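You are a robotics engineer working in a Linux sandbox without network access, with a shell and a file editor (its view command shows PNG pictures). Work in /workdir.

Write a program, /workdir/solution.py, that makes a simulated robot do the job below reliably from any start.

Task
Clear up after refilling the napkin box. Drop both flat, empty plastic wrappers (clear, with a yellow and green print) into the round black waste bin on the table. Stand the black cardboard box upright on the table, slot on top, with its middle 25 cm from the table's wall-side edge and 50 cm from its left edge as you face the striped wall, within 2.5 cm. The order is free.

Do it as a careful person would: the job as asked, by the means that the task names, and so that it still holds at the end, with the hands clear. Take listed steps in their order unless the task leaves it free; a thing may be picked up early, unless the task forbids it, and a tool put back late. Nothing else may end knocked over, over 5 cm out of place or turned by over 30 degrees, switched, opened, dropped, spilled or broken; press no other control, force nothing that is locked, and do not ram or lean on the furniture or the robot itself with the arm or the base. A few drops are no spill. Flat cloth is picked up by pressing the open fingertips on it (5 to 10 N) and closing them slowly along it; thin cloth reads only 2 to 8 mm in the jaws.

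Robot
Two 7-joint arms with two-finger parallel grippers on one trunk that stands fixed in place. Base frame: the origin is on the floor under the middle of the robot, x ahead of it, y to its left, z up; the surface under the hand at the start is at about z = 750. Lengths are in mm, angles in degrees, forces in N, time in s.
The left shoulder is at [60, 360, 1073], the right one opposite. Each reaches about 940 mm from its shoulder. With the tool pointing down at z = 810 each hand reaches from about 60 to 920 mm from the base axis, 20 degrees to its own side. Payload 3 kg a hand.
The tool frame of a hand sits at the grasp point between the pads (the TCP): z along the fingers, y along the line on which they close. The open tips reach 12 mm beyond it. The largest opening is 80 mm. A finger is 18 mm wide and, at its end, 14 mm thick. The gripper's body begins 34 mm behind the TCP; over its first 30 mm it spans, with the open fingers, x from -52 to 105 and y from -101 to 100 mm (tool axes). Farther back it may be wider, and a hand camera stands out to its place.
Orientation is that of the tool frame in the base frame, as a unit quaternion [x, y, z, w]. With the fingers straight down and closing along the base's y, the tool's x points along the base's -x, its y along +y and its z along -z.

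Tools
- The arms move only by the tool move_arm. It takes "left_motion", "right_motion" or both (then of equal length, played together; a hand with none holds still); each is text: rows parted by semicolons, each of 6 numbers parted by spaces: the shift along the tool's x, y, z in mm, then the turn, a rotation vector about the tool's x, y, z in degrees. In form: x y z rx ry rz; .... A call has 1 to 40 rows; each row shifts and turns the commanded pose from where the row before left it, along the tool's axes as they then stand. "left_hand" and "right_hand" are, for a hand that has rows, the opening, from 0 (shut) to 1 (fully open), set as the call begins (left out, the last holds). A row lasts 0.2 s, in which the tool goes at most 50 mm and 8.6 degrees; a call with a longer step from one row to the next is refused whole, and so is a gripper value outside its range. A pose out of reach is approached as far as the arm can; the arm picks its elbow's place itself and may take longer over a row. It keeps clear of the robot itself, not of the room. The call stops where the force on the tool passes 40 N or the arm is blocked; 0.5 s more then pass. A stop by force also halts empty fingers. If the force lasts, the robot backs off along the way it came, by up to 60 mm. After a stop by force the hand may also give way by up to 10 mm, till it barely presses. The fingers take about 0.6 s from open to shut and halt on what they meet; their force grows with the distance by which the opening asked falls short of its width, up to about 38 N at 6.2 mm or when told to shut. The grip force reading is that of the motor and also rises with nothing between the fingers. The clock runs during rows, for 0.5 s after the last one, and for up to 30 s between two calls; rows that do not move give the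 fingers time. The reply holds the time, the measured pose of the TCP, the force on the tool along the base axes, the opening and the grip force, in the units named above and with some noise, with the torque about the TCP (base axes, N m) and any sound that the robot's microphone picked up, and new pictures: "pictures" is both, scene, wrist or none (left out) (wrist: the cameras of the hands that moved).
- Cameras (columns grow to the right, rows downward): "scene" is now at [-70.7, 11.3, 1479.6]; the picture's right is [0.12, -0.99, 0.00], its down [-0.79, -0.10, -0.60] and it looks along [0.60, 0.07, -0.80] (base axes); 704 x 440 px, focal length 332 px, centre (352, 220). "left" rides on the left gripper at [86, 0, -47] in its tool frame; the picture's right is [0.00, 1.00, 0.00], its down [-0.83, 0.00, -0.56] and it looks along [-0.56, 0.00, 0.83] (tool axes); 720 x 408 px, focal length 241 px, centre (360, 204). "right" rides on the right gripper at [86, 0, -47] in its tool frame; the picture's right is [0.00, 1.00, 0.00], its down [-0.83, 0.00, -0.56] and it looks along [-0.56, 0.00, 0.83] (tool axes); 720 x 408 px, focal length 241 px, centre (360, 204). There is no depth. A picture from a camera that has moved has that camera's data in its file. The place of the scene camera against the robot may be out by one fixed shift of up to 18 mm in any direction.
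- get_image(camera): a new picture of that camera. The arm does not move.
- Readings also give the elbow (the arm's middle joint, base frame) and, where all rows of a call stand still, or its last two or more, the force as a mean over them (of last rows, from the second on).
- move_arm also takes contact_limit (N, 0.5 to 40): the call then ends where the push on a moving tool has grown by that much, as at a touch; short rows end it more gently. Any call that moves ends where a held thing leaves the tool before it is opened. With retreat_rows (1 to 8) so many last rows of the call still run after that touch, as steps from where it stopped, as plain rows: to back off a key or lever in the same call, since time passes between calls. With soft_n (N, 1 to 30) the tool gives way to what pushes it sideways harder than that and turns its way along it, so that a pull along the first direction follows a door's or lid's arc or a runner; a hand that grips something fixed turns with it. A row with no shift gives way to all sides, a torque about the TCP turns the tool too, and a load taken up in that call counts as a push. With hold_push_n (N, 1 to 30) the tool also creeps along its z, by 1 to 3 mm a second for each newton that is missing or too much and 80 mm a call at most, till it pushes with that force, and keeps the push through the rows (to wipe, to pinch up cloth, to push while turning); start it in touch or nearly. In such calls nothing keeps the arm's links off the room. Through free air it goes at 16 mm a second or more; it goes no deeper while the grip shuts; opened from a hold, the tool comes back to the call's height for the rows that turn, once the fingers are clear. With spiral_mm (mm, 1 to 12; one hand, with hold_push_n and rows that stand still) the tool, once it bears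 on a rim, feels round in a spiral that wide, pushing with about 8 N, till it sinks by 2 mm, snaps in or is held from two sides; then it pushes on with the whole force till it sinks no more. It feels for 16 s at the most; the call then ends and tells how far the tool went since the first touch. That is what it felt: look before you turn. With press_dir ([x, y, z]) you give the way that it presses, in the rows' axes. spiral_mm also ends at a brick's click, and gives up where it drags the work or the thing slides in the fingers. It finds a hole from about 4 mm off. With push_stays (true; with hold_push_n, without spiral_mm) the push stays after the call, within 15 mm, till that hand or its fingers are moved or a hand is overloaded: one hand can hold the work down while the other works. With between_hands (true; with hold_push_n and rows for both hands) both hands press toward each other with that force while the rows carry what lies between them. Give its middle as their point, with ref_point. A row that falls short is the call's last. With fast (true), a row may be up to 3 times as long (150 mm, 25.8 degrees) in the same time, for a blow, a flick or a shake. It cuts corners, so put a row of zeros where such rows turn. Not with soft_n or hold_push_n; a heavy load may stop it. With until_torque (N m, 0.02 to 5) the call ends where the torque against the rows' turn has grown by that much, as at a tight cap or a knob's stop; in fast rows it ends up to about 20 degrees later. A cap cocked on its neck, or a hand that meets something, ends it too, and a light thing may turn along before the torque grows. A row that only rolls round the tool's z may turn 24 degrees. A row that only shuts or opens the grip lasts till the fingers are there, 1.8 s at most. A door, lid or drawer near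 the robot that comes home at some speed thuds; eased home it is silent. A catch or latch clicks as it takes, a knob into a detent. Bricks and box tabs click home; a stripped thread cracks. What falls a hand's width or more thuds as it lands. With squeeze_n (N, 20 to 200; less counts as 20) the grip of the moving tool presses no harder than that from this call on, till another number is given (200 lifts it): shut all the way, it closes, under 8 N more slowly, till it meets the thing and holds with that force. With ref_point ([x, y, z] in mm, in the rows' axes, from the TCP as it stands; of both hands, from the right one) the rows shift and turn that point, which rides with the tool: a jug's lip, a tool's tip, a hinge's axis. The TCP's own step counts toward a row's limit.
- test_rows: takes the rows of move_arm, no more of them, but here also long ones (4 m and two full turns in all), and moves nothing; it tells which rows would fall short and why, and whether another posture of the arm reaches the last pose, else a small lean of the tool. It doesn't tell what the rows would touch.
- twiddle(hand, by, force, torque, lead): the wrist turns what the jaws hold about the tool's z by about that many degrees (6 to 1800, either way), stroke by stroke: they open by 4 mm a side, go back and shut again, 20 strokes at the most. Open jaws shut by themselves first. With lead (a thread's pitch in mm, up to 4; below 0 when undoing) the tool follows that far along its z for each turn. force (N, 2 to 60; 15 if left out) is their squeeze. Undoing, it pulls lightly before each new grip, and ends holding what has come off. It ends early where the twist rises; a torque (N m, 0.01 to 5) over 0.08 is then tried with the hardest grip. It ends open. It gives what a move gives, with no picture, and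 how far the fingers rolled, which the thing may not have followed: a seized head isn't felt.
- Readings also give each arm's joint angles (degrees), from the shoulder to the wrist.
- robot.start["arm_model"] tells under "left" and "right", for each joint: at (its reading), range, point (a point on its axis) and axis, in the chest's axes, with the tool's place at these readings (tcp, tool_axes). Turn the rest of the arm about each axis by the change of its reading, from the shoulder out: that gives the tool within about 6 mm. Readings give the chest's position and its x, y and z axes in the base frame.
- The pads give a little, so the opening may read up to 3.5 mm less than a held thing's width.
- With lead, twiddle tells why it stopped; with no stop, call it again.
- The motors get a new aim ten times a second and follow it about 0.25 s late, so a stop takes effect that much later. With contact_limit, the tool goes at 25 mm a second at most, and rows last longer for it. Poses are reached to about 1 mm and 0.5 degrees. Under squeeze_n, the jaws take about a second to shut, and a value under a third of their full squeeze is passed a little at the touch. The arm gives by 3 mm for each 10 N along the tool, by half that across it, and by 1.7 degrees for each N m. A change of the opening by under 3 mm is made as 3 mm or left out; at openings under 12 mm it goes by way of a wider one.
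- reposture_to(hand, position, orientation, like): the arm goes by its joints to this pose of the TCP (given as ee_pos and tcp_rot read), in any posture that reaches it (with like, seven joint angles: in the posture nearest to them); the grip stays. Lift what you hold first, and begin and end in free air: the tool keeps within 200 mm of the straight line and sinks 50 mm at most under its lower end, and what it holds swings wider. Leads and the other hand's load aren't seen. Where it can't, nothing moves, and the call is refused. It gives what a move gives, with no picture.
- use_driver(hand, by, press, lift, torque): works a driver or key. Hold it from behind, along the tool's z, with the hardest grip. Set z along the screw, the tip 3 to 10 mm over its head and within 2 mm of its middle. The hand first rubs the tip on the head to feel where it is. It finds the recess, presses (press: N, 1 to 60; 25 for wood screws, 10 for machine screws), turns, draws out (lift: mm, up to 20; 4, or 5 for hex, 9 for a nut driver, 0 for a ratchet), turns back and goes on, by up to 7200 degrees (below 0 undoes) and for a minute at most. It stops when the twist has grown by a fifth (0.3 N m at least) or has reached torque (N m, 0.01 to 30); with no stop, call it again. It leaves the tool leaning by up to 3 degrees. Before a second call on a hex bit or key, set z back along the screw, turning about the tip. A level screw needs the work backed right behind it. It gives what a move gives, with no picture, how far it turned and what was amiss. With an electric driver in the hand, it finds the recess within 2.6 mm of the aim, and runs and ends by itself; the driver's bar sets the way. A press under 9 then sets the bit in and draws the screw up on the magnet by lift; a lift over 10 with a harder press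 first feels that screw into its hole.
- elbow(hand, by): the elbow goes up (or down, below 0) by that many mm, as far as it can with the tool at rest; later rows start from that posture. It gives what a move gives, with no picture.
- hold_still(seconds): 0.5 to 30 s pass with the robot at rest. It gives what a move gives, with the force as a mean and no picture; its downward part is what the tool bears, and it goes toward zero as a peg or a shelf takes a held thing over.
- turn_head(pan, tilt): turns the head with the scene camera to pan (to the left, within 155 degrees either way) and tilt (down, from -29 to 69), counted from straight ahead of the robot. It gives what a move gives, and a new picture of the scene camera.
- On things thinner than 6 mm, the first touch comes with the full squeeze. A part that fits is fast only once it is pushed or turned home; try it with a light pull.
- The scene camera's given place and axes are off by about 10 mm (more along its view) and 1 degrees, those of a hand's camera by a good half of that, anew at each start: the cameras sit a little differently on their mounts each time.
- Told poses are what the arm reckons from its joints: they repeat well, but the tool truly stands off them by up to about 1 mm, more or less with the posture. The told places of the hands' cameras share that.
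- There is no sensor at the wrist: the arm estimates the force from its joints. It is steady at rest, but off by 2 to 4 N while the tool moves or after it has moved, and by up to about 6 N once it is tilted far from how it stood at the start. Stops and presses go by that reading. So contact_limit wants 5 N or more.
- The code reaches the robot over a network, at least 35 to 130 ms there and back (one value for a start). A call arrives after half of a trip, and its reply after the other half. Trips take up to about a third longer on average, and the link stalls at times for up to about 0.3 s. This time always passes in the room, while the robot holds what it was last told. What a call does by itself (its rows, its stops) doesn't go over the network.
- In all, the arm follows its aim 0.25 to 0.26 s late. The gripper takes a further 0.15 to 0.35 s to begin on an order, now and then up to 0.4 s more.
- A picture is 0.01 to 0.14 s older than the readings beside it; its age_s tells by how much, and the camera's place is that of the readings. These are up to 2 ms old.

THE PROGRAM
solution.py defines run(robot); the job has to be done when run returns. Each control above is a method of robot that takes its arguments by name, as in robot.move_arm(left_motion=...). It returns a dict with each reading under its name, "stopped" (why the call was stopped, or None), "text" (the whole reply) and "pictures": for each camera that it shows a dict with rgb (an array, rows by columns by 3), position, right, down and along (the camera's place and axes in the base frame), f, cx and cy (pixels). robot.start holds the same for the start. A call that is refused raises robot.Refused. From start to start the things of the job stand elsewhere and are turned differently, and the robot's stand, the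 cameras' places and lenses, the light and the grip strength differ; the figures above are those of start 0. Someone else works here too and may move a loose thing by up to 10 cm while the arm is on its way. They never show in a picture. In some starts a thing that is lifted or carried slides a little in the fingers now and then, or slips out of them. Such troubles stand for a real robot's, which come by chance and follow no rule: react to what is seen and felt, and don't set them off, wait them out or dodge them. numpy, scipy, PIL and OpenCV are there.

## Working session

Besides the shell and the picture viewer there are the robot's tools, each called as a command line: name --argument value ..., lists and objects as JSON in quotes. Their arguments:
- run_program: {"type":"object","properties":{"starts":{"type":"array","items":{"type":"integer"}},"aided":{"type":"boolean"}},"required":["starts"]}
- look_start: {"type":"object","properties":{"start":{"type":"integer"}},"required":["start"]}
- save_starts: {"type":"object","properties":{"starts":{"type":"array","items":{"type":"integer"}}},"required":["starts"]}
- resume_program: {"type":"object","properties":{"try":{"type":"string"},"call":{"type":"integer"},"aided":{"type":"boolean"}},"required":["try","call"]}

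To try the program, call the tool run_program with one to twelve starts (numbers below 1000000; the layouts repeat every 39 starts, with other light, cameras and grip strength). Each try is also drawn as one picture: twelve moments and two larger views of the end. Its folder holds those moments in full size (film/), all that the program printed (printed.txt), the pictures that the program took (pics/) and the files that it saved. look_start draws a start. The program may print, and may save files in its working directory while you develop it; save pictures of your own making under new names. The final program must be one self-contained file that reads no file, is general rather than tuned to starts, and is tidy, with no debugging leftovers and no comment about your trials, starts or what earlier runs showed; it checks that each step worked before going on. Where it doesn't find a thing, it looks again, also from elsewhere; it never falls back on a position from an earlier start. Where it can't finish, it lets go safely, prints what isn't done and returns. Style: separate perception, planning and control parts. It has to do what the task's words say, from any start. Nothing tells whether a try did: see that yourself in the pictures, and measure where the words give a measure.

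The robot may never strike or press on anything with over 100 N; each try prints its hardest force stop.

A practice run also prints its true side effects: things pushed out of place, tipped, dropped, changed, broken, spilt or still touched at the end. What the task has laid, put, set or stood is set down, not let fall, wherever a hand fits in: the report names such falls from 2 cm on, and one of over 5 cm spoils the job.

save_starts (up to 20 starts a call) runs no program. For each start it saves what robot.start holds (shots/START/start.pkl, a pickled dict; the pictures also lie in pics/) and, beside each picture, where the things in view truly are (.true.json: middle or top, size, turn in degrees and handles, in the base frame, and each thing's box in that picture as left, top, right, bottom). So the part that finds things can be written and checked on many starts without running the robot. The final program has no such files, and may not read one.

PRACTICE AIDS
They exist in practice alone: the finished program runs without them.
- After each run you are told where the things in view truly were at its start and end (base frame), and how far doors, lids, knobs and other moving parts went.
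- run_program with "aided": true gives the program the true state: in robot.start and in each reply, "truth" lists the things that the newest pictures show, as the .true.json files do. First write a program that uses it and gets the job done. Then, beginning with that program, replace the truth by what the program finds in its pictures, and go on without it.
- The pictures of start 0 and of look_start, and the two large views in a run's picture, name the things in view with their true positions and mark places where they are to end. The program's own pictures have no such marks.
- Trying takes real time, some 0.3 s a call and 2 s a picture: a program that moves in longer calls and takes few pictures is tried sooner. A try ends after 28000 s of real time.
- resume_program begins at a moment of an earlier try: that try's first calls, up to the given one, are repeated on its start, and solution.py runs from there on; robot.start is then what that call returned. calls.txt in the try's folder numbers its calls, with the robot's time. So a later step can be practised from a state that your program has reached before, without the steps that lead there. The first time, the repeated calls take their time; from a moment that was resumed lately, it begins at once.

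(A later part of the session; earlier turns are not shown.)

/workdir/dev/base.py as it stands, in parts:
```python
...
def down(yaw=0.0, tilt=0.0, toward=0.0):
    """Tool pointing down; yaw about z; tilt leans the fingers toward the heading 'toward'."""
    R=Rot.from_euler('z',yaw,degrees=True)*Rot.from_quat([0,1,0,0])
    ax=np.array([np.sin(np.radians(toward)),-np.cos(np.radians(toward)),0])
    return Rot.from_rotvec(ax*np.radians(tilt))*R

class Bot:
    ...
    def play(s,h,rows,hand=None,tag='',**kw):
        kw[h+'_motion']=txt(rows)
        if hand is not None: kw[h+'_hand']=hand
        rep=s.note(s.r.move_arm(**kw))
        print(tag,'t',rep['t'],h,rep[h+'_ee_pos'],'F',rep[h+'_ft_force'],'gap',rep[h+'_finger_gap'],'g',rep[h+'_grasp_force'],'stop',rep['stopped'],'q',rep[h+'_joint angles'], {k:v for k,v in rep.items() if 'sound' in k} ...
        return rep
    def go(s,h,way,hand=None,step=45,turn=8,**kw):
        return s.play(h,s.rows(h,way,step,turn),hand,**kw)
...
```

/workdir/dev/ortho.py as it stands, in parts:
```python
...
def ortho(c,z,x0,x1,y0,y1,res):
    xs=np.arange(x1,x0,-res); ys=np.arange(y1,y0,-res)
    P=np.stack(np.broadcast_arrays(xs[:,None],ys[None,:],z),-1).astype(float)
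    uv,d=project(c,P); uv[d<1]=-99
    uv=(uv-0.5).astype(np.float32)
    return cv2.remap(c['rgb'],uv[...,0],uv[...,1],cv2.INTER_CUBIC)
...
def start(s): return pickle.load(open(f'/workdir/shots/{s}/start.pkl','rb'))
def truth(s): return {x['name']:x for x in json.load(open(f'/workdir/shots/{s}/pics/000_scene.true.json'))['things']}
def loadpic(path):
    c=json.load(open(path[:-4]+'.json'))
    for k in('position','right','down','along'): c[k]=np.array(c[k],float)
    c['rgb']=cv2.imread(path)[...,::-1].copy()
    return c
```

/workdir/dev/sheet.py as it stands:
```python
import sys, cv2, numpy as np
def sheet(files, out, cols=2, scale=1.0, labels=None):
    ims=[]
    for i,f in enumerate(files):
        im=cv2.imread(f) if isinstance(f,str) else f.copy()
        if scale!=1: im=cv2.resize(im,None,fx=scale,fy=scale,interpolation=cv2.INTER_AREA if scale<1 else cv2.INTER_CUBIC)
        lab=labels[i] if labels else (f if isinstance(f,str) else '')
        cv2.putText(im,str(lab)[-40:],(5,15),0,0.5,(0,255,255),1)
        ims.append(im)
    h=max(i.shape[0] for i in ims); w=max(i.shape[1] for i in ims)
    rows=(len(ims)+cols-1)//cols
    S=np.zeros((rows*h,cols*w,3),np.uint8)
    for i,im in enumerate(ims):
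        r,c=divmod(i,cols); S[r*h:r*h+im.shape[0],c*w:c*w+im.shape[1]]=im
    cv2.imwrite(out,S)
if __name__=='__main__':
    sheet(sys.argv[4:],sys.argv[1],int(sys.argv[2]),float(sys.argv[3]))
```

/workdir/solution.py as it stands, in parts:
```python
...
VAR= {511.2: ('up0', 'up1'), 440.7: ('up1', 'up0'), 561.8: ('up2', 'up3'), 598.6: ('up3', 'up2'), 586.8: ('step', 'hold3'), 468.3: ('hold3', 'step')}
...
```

```bash
cd /workdir; sed -i "s/^        print(tag,'t'/        log(tag,'t'/" dev/base.py; cat >> dev/base.py <<'E'
def log(*a):
    with open('log.txt','a') as f: print(*a,file=f)
E
cat dev/base.py > solution.py; python3 - >> solution.py <<'E'
import pickle
m={}
names=['hold5step','hold7step','pos2one','pos2step','pos3step','hold5one']
for i,s in enumerate(range(7,13)):
    m[pickle.load(open(f'shots/{s}/start.pkl','rb'))['left_ee_pos'][0]]=[names[(i+k)%6] for k in (0,3,1,4)]
print('VAR=',m)
E
cat >> solution.py <<'E'

def run(robot):
    b=Bot(robot); T=b.truth
    var=VAR[robot.start['left_ee_pos'][0]]
    N=['spare 12-napkin pack wrapper','36-napkin pack wrapper']
    for name,v,yaw in zip([N[0],N[1],N[1],N[0]],var,[0,0,80,80]):
        c=np.array(T[name]['centre'])
        b.go('left',[((c[0],c[1],860),down(yaw)),((c[0],c[1],775),down(yaw))],hand=1,tag='above')
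        rep=b.go('left',[((c[0],c[1],755),down(yaw))],step=2,contact_limit=5,tag='touch')
        stops=[]; kw={}
        if v.startswith('pos'):
            rep=b.play('left',[np.array([0,0,float(v[3])/2,0,0,0])]*2,tag='down'); stops.append(rep['stopped'])
        else:
            kw['hold_push_n']=float(v[4])
            rep=b.play('left',[Z]*3,tag='press',**kw); stops.append(rep['stopped'])
        for o in ([0] if v.endswith('one') else np.arange(0.875,-0.01,-0.125)):
            rep=b.play('left',[Z],hand=max(0,o),tag='step',squeeze_n=40,**kw); stops.append(rep['stopped'])
        rep=b.go('left',[((c[0],c[1],820),down(yaw))],step=20,tag='lift',pictures='wrist')
        log('RESULT',v,name[:5],yaw,'gap',rep['left_finger_gap'],'z',T[name]['centre'][2],[(i,s[s.find('limit'):][:16]) for i,s in enumerate(stops) if s])
        b.go('left',[((c[0],c[1],790),down(yaw))],step=20,tag='back')
        b.go('left',[((c[0],c[1],790),down(yaw)),((c[0],c[1],790),down(yaw)),((c[0],c[1],790),down(yaw)),((c[0],c[1],860),down(yaw))],hand=1,tag='away')
E
```

```text
(no output)
```

run_program --starts '[7,8,9,10,11,12]' --aided true

```text
start 7: the program ran to its end; ended at 107 s after 56 calls; force stops 3, the hardest at 40 N; side effects: none; picture: runs/005_start7/film.png
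truly, at the start (base frame, mm): spare 12-napkin pack wrapper middle [361.0, 429.0, 753.0]; waste bin middle [370.0, -220.0, 883.0], turned -90.0 degrees; 36-napkin pack wrapper middle [591.0, 440.0, 759.0]; slotted cardboard box middle [413.0, 146.0, 791.0], turned 0.0 degrees; table top [700.0, 70.0, 750.0], turned -90.0 degrees
truly, at the end (base frame, mm): spare 12-napkin pack wrapper middle [360.0, 426.0, 765.0]; waste bin middle [370.0, -220.0, 883.0], turned -90.0 degrees; 36-napkin pack wrapper middle [580.0, 437.0, 764.0]; slotted cardboard box middle [413.0, 146.0, 791.0], turned 0.0 degrees; table top [700.0, 70.0, 750.0], turned -90.0 degrees
truly, parts that move: box end flap turns from 0 (shut) to 90 (open) degrees: 0 at the start, 0 to 0 on the way, 0 at the end

start 8: the program ran to its end; ended at 86 s after 42 calls; force stops 6, the hardest at 40 N; side effects: none; picture: runs/005_start8/film.png
truly, at the start (base frame, mm): spare 12-napkin pack wrapper middle [361.0, 379.0, 753.0]; waste bin middle [595.0, -230.0, 883.0], turned 43.0 degrees; 36-napkin pack wrapper middle [591.0, 390.0, 759.0]; slotted cardboard box middle [306.0, 197.0, 791.0], turned 0.0 degrees; table top [700.0, 20.0, 750.0], turned -90.0 degrees
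truly, at the end (base frame, mm): spare 12-napkin pack wrapper middle [345.0, 376.0, 763.0]; waste bin middle [595.0, -230.0, 883.0], turned 43.0 degrees; 36-napkin pack wrapper middle [583.0, 389.0, 762.0]; slotted cardboard box middle [306.0, 197.0, 791.0], turned 0.0 degrees; table top [700.0, 20.0, 750.0], turned -90.0 degrees
truly, parts that move: box end flap turns from 0 (shut) to 90 (open) degrees: 0 at the start, 0 to 0 on the way, 0 at the end

start 9: the program ran to its end; ended at 80 s after 42 calls; force stops 0; side effects: none; picture: runs/005_start9/film.png
truly, at the start (base frame, mm): spare 12-napkin pack wrapper middle [411.0, 479.0, 753.0]; waste bin middle [667.0, -192.0, 883.0], turned -73.0 degrees; 36-napkin pack wrapper middle [641.0, 490.0, 759.0]; slotted cardboard box middle [709.0, 49.0, 791.0], turned 0.0 degrees; table top [750.0, 120.0, 750.0], turned -90.0 degrees
truly, at the end (base frame, mm): spare 12-napkin pack wrapper middle [410.0, 483.0, 765.0]; waste bin middle [667.0, -192.0, 883.0], turned -73.0 degrees; 36-napkin pack wrapper middle [639.0, 495.0, 764.0]; slotted cardboard box middle [709.0, 49.0, 791.0], turned 0.0 degrees
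truly, parts that move: box end flap turns from 0 (shut) to 90 (open) degrees: 0 at the start, 0 to 0 on the way, 0 at the end

start 10: the program ran to its end; ended at 104 s after 56 calls; force stops 1, the hardest at 40 N; side effects: none; picture: runs/005_start10/film.png
truly, at the start (base frame, mm): spare 12-napkin pack wrapper middle [361.0, 429.0, 753.0]; waste bin middle [461.0, -224.0, 883.0], turned -91.0 degrees; 36-napkin pack wrapper middle [591.0, 440.0, 759.0]; slotted cardboard box middle [420.0, 35.0, 791.0], turned 0.0 degrees; table top [700.0, 70.0, 750.0], turned -90.0 degrees
truly, at the end (base frame, mm): spare 12-napkin pack wrapper middle [348.0, 428.0, 765.0]; waste bin middle [461.0, -224.0, 883.0], turned -91.0 degrees; 36-napkin pack wrapper middle [587.0, 449.0, 764.0]; slotted cardboard box middle [420.0, 35.0, 791.0], turned 0.0 degrees; table top [700.0, 70.0, 750.0], turned -90.0 degrees; box end flap middle [330.0, 35.0, 792.0], turned to 0.0 degrees (shut 0.0, open 90.0)
truly, parts that move: box end flap turns from 0 (shut) to 90 (open) degrees: 0 at the start, 0 to 0 on the way, 0 at the end

start 11: the program ran to its end; ended at 79 s after 42 calls; force stops 5, the hardest at 61 N; side effects: spare wrapper is still touched; picture: runs/005_start11/film.png
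truly, at the start (base frame, mm): spare 12-napkin pack wrapper middle [361.0, 429.0, 753.0]; waste bin middle [464.0, -210.0, 883.0], turned 173.0 degrees; 36-napkin pack wrapper middle [591.0, 440.0, 759.0]; slotted cardboard box middle [501.0, 15.0, 791.0], turned 0.0 degrees; table top [700.0, 70.0, 750.0], turned -90.0 degrees; artificial rose bunch middle [752.0, 5.0, 879.0], turned -90.0 degrees
truly, at the end (base frame, mm): spare 12-napkin pack wrapper middle [361.0, 426.0, 763.0]; waste bin middle [464.0, -210.0, 883.0], turned 173.0 degrees; 36-napkin pack wrapper middle [586.0, 444.0, 764.0]; slotted cardboard box middle [501.0, 15.0, 791.0], turned 0.0 degrees; table top [700.0, 70.0, 750.0], turned -90.0 degrees; box end flap middle [411.0, 15.0, 792.0], turned to 0.0 degrees (shut 0.0, open 90.0); artificial rose bunch middle [752.0, 5.0, 879.0], turned -90.0 degrees
truly, parts that move: box end flap turns from 0 (shut) to 90 (open) degrees: 0 at the start, 0 to 0 on the way, 0 at the end

start 12: the program ran to its end; ended at 88 s after 42 calls; force stops 0; side effects: none; picture: runs/005_start12/film.png
truly, at the start (base frame, mm): spare 12-napkin pack wrapper middle [411.0, 429.0, 753.0]; waste bin middle [568.0, -223.0, 883.0], turned 155.0 degrees; 36-napkin pack wrapper middle [641.0, 440.0, 759.0]; slotted cardboard box middle [598.0, 141.0, 791.0], turned 0.0 degrees; table top [750.0, 70.0, 750.0], turned -90.0 degrees
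truly, at the end (base frame, mm): spare 12-napkin pack wrapper middle [396.0, 419.0, 764.0]; waste bin middle [568.0, -223.0, 883.0], turned 155.0 degrees; 36-napkin pack wrapper middle [642.0, 442.0, 764.0]; slotted cardboard box middle [598.0, 141.0, 791.0], turned 0.0 degrees; table top [750.0, 70.0, 750.0], turned -90.0 degrees; box end flap middle [508.0, 141.0, 792.0], turned to 0.0 degrees (shut 0.0, open 90.0)
truly, parts that move: box end flap turns from 0 (shut) to 90 (open) degrees: 0 at the start, 0 to 0 on the way, 0 at the end
```

```bash
cd /workdir; cat runs/005*/log.txt | grep RESULT | sort
```

```text
RESULT hold5one 36-na 0 gap 2.2 z 810.0 []
RESULT hold5one 36-na 80 gap 1.9 z 811.0 []
RESULT hold5one spare 0 gap 2.0 z 812.0 []
RESULT hold5one spare 80 gap 2.0 z 811.0 []
RESULT hold5step 36-na 0 gap 2.2 z 807.0 []
RESULT hold5step 36-na 80 gap 2.3 z 809.0 []
RESULT hold5step spare 0 gap 1.7 z 786.0 [(0, 'limit at 40 N (t'), (1, 'limit at 40 N (t'), (5, 'limit at 40 N (t')]
RESULT hold5step spare 80 gap 2.2 z 815.0 []
RESULT hold7step 36-na 0 gap 2.2 z 808.0 []
RESULT hold7step 36-na 80 gap 2.0 z 809.0 []
RESULT hold7step spare 0 gap 0.0 z 753.0 [(0, 'limit at 40 N (t'), (2, 'limit at 40 N (t'), (3, 'limit at 40 N (t'), (4, 'limit at 40 N (t'), (6, 'limit at 40 N (t'), (7, 'limit at 40 N (t')]
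RESULT hold7step spare 80 gap 2.0 z 815.0 []
RESULT pos2one 36-na 0 gap 2.3 z 812.0 []
RESULT pos2one 36-na 80 gap 2.0 z 808.0 []
RESULT pos2one spare 0 gap 1.8 z 810.0 []
RESULT pos2one spare 80 gap 3.0 z 763.0 [(1, 'limit at 48 N (t')]
RESULT pos2step 36-na 0 gap 1.9 z 810.0 []
RESULT pos2step 36-na 80 gap 2.0 z 815.0 []
RESULT pos2step spare 0 gap 1.5 z 790.0 [(1, 'limit at 40 N (t')]
RESULT pos2step spare 80 gap 2.3 z 815.0 []
RESULT pos3step 36-na 0 gap 2.0 z 810.0 []
RESULT pos3step 36-na 80 gap 2.0 z 813.0 []
RESULT pos3step spare 0 gap 0.0 z 752.0 [(0, 'limit at 40 N (t')]
RESULT pos3step spare 80 gap 2.0 z 812.0 []
```

```bash
cd /workdir; for s in 8 11; do echo == $s; sed -e 's/(left hand): //' -e 's/the force on the tool//' -e 's/(the readings.*one q/q/' -e 's/changed by.*got//' runs/005_start$s/log.txt > /tmp/l$s; done; head -13 /tmp/l8 | cut -c1-200; grep -n -B1 -A1 'limit at' /tmp/l11 | cut -c1-220; ls runs/005_start8/film;  python3 dev/sheet.py view/a.png 2 1 runs/005_start8/film/01* runs/005_start8/film/02*
```

```text
== 8
== 11
above t 3.3 left [360.8, 379.7, 774.8] F [1.5, -0.8, 0.5] gap 79.9 g 0.2 stop None q [-2.6, 10.9, 0.7, 170.5, 6.4, -1.4, -8.3] {}
touch t 5.5 left [360.6, 378.7, 763.5] F [0.8, -0.1, 0.8] gap 79.9 g 0.0 stop stopped in row 8   q [-3.6, 14.2, 1.8, 169.7, 6.3, -3.9, -8.2] {}
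press t 6.6 left [361.1, 378.6, 763.2] F [-3.9, -1.2, -3.9] gap 79.9 g 0.0 stop stopped in row 3  passed its limit at 40 N q [-3.7, 14.3, 1.8, 169.6, 6.3, -4.1, -8.2] {}
step t 7.8 left [360.7, 378.4, 763.6] F [-1.5, -0.6, -0.8] gap 70.0 g 0.1 stop None q [-3.6, 14.1, 1.8, 169.6, 6.3, -3.6, -8.2] {}
step t 8.5 left [361.5, 378.7, 763.3] F [1.0, -0.1, 3.8] gap 60.1 g 0.4 stop stopped in row 1  passed its limit at 40 N q [-3.6, 14.3, 1.8, 169.6, 6.3, -4.1, -8.2] {}
step t 9.8 left [361.8, 378.5, 763.6] F [0.3, -0.5, 2.4] gap 50.2 g 0.0 stop stopped in row 1  passed its limit at 40 N q [-3.4, 14.3, 1.7, 169.5, 6.3, -3.9, -8.2] {}
step t 11.3 left [362.6, 378.5, 763.3] F [-0.3, 0.1, 5.8] gap 39.9 g 0.0 stop stopped in row 1  passed its limit at 40 N q [-3.3, 14.3, 1.6, 169.4, 6.3, -3.8, -8.2] {}
step t 12.5 left [362.9, 378.2, 763.6] F [-2.0, 0.0, 0.4] gap 30.0 g 0.1 stop None q [-3.2, 14.2, 1.6, 169.3, 6.4, -3.5, -8.2] {}
step t 14.1 left [364.0, 377.9, 763.5] F [-0.1, 0.6, 2.9] gap 20.1 g 0.1 stop stopped in row 1  passed its limit at 40 N q [-3.1, 14.4, 1.5, 169.2, 6.4, -3.7, -8.1] {}
step t 15.3 left [364.8, 377.8, 763.2] F [0.0, -0.5, 7.8] gap 9.9 g 0.4 stop stopped in row 1  passed its limit at 40 N q [-3.0, 14.4, 1.4, 169.1, 6.4, -3.7, -8.1] {}
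step t 16.5 left [364.5, 377.7, 763.4] F [-0.2, -0.4, 1.8] gap 0.0 g 24.2 stop None q [-2.9, 14.4, 1.4, 169.1, 6.4, -3.5, -8.1] {}
lift t 18.4 left [361.3, 378.5, 818.7] F [1.7, -1.7, 0.1] gap 0.0 g 24.1 stop None q [3.7, -2.0, -7.8, 172.9, -2.0, 9.1, -2.2] {}
RESULT hold7step spare 0 gap 0.0 z 753.0 [(0, 'limit at 40 N (t'), (2, 'limit at 40 N (t'), (3, 'limit at 40 N (t'), (4, 'limit at 40 N (t'), (6, 'limit at 40 N (t'), (7, 'limit at 40 N (t')]
2-touch t 5.7 left [361.8, 429.3, 763.7] F [0.3, -0.6, 1.3] gap 79.9 g 0.1 stop stopped in row 8   q [-11.3, 14.7, 3.5, 167.9, 18.9, -2.7, -26.9] {}
3:down t 7.2 left [362.1, 429.2, 764.1] F [0.0, -0.1, 1.3] gap 79.9 g 0.0 stop stopped in row 2  passed its limit at 40 N q [-11.2, 14.6, 3.4, 167.9, 18.9, -2.6, -26.9] {}
4-step t 8.4 left [362.5, 429.2, 763.5] F [-1.4, -0.6, 2.1] gap 67.5 g 0.2 stop None q [-11.0, 14.7, 3.2, 167.8, 18.9, -2.6, -26.8] {}
--
12-lift t 23.9 left [360.8, 429.3, 819.6] F [0.9, -1.5, -2.1] gap 0.0 g 0.1 stop None q [6.1, -1.6, -20.2, 171.8, -3.7, 9.4, -10.4] {}
13:RESULT pos3step spare 0 gap 0.0 z 752.0 [(0, 'limit at 40 N (t')]
14-back t 25.0 left [360.6, 428.9, 789.9] F [-1.9, 0.0, 3.6] gap 0.0 g 0.1 stop None q [1.5, 7.4, -8.2, 169.7, 21.6, 3.0, -28.2] {}
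--
41-down t 72.7 left [360.6, 424.5, 763.3] F [0.2, -0.9, 8.9] gap 79.9 g 0.4 stop None q [13.3, 16.8, -9.7, 162.2, 66.0, 3.0, 18.1] {}
42:step t 76.2 left [360.8, 424.3, 763.3] F [-5.9, -3.4, 10.4] gap 3.5 g 24.3 stop stopped in row 1  passed its limit at 48 N q [13.0, 16.9, -9.2, 162.1, 66.7, 2.8, 17.7] {}
43:lift t 77.1 left [360.7, 424.3, 763.5] F [-9.7, -0.8, 0.9] gap 3.0 g 24.1 stop stopped in row 2  passed its limit at 61 N q [13.2, 16.8, -9.4, 162.2, 66.5, 2.9, 17.7] {}
44:RESULT pos2one spare 80 gap 3.0 z 763.0 [(1, 'limit at 48 N (t')]
45:back t 78.1 left [360.8, 424.1, 763.6] F [4.1, -6.5, 1.3] gap 2.4 g 24.2 stop stopped in row 2  passed its limit at 41 N q [13.2, 16.7, -9.5, 162.3, 66.4, 2.9, 17.9] {}
46:away t 79.0 left [360.9, 424.0, 763.8] F [-2.3, -1.5, 1.2] gap 3.0 g 1.0 stop stopped in row 2  passed its limit at 56 N q [13.5, 16.6, -9.8, 162.3, 65.8, 3.1, 18.5] {}
00_0s.png
01_5s.png
02_16s.png
03_22s.png
04_27s.png
05_34s.png
06_47s.png
07_54s.png
08_63s.png
09_70s.png
10_86s.png
11_86s.png
```

View /workdir/view/a.png

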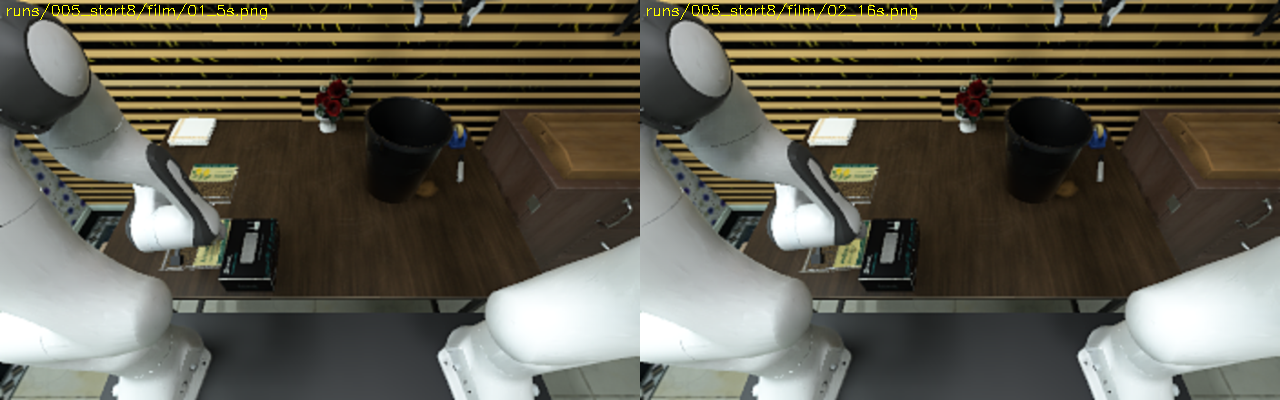

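```bash
cd /workdir; python3 - <<'E'
import sys; sys.path.insert(0,'dev')
from ortho import *; from sheet import sheet
ims=[]
for f,z,c in [('034',832,(721,189)),('027',832,(325,66)),('014',757,(591,440)),('002',754,(361,429))]:
    p=loadpic(f'runs/003_start0/pics/{f}_left.png')
    a=(c[0]-120,c[0]+120,c[1]-110,c[1]+110,0.5)
    im=ortho(p,z,*a)[...,::-1].copy()
    for k in range(-100,101,20):
        cv2.line(im,(0,240-2*k),(8,240-2*k),(0,255,255),1); cv2.putText(im,str(k),(10,244-2*k),0,0.35,(0,255,255),1)
        cv2.line(im,(220-2*k,472),(220-2*k,480),(0,255,255),1); cv2.putText(im,str(k),(210-2*k,468),0,0.3,(0,255,255),1)
    ims.append(im)
sheet(ims,'view/a.png',4)
E
```

```text
(no output)
```

View /workdir/view/a.png

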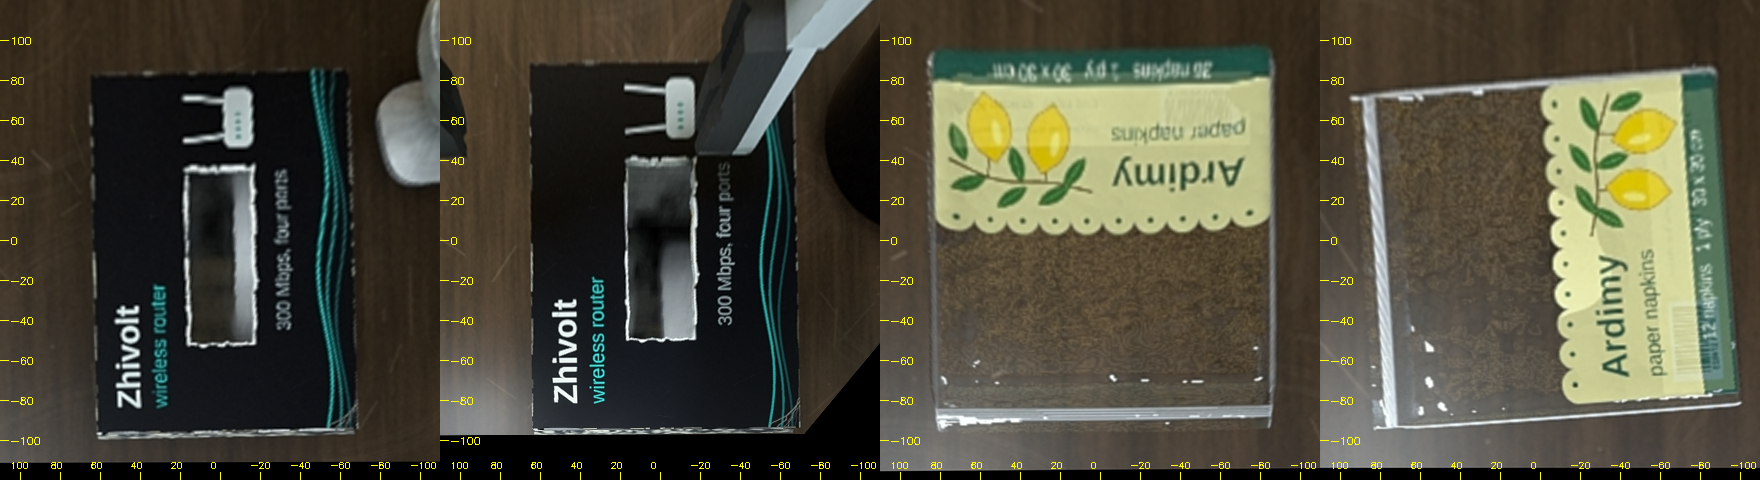

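```bash
cd /workdir; cat > dev/p0.py <<'E'
import numpy as np, cv2
from scipy import ndimage, optimize
from scipy.spatial.transform import Rotation

TABLE_Z = 750.0
BOX_HALF = np.array([89.0, 64.0])
BOX_TOP = TABLE_Z + 82.0
SLOT_HALF = np.array([45.0, 17.0])

def turn2(degrees):
    c, s = np.cos(np.radians(degrees)), np.sin(np.radians(degrees))
    return np.array([[c, -s], [s, c]])

class View:
    def __init__(self, picture):
        self.rgb = np.asarray(picture["rgb"], np.float32)
        self.position = np.asarray(picture["position"], float)
        self.axes = np.column_stack([picture[k] for k in ("right", "down", "along")]).astype(float)
        self.f = float(picture["f"])
        self.centre = np.array([picture["cx"], picture["cy"]], float) - 0.5

    def project(self, points):
        local = (np.asarray(points, float) - self.position) @ self.axes
        depth = local[..., 2:]
        return np.where(depth > 1, self.centre + self.f * local[..., :2] / np.maximum(depth, 1), -1e4)

    def on_plane(self, pixels, z):
        pixels = np.asarray(pixels, float)
        rays = np.concatenate([(pixels - self.centre) / self.f, np.ones(pixels.shape[:-1] + (1,))], -1) @ self.axes.T
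        return self.position[:2] + rays[..., :2] * (z - self.position[2]) / rays[..., 2:]

    def grain(self, point):
        return np.linalg.norm(np.asarray(point) - self.position) / self.f

    def sample(self, points, step=0):
        uv = self.project(points).astype(np.float32)
        h, w = self.rgb.shape[:2]
        seen = (uv[..., 0] >= 0) & (uv[..., 0] <= w - 1) & (uv[..., 1] >= 0) & (uv[..., 1] <= h - 1)
        source = self.rgb
        spread = step / self.grain(np.reshape(points, (-1, 3)).mean(0))
        if spread > 1.2:
            source = cv2.GaussianBlur(source, (0, 0), 0.4 * spread)
        return cv2.remap(source, uv[..., 0], uv[..., 1], cv2.INTER_LINEAR, borderMode=cv2.BORDER_REPLICATE), seen

    def plan(self, centre, half, z, step, yaw=0.0):
        xy = lattice(half, step) @ turn2(yaw).T + np.asarray(centre, float)
        rgb, seen = self.sample(np.dstack([xy, np.full(xy.shape[:2], z)]), step)
        return rgb, seen, xy

def lattice(half, step):
    n = np.round(np.broadcast_to(half, 2) / step).astype(int)
    return np.dstack(np.meshgrid(np.arange(-n[0], n[0] + 1), np.arange(-n[1], n[1] + 1), indexing="ij")) * float(step)
E
cat > dev/avgbox.py <<'E'
import sys; sys.path.insert(0,'dev')
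from p0 import *; from ortho import start,truth,loadpic; from sheet import sheet
import json
rows=[]
for s in range(39):
    st=start(s); t=truth(s)
    for c in ('scene','left'):
        v=View(st['pictures'][c])
        w=np.array(t['36-napkin pack wrapper']['centre'][:2]); tb=np.array(t['table']['top'][:2])
        def med(c,h,z):
            rgb,seen,_=v.plan(c,h,z,3); 
            return np.median(rgb[seen],0) if seen.mean()>.8 else np.full(3,np.nan)
        rows.append([c=='left',*med(w+[45,0],(20,60),758),*med(tb+[100,130],(100,60),750),*med(tb+[180,513],(40,40),768),*med(tb+[235,250],(10,100),750)])
R=np.array(rows)
for i,n in enumerate(['print','wood','napkin','woodfar']):
    c=R[:,1+3*i:4+3*i]
    for nm,x in (('G',c[:,1]),('R/G',c[:,0]/c[:,1]),('B/G',c[:,2]/c[:,1])):
        print(n,nm,np.round(np.nanpercentile(x,[0,10,50,90,100]),2))
p=R[:,1:4]/R[:,4:7]
print(np.round(np.nanpercentile(np.c_[p[:,1],p[:,0]/p[:,1],p[:,2]/p[:,1]],[0,10,50,90,100],axis=0),2))
E
python3 dev/avgbox.py
```

```text
print G [ 45.51 172.12 201.04 227.69 247.46]
print R/G [0.86 0.98 1.02 1.06 1.17]
print B/G [0.57 0.63 0.68 0.73 0.78]
wood G [32.18 41.69 48.95 56.8  61.8 ]
wood R/G [1.14 1.22 1.29 1.34 1.4 ]
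wood B/G [0.56 0.62 0.67 0.71 0.74]
napkin G [118.5  219.01 250.85 254.79 255.  ]
napkin R/G [0.94 0.97 1.   1.03 1.11]
napkin B/G [0.67 0.97 1.   1.01 1.02]
woodfar G [  2.14  42.59  49.55  60.85 160.13]
woodfar R/G [1.11 1.21 1.29 1.34 1.42]
woodfar B/G [0.28 0.6  0.65 0.69 0.72]
[[1.04 0.71 0.89]
 [3.96 0.78 0.98]
 [4.11 0.79 1.03]
 [4.31 0.81 1.07]
 [4.72 0.93 1.14]]
```

```bash
cd /workdir; python3 - <<'E'
import sys; sys.path.insert(0,'dev')
from p0 import *; from ortho import start,truth,loadpic; from sheet import sheet
ims=[];lab=[]
for s,c in [(0,'scene'),(4,'scene'),(9,'scene'),(13,'scene'),(16,'scene'),(19,'scene'),(2,'right'),(9,'right'),(12,'right'),(10,'right'),(8,'right'),(9,'left')]:
    v=View(start(s)['pictures'][c]); b=truth(s)['waste bin']['centre']
    rgb,seen,_=v.plan(b[:2],(180,180),1017,1.25)
    ims.append((255*(rgb/255)**0.5).astype(np.uint8)[::-1,::-1,::-1].copy()); lab.append(f'{s}{c}')
for f in ['010','013','025','012','011','022']:
    v=View(loadpic(f'runs/003_start0/pics/{f}_left.png'))
    rgb,seen,_=v.plan((491,-196),(180,180),1017,1.25)
    ims.append((255*(rgb/255)**0.5).astype(np.uint8)[::-1,::-1,::-1].copy()); lab.append(f)
for im in ims:
    for a in range(0,360,15): cv2.circle(im,(int(144+124/1.25*np.cos(np.radians(a))),int(144+124/1.25*np.sin(np.radians(a)))),1,(0,0,255),-1)
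sheet(ims,'view/a.png',6,labels=lab)
E
```

```text
(no output)
```

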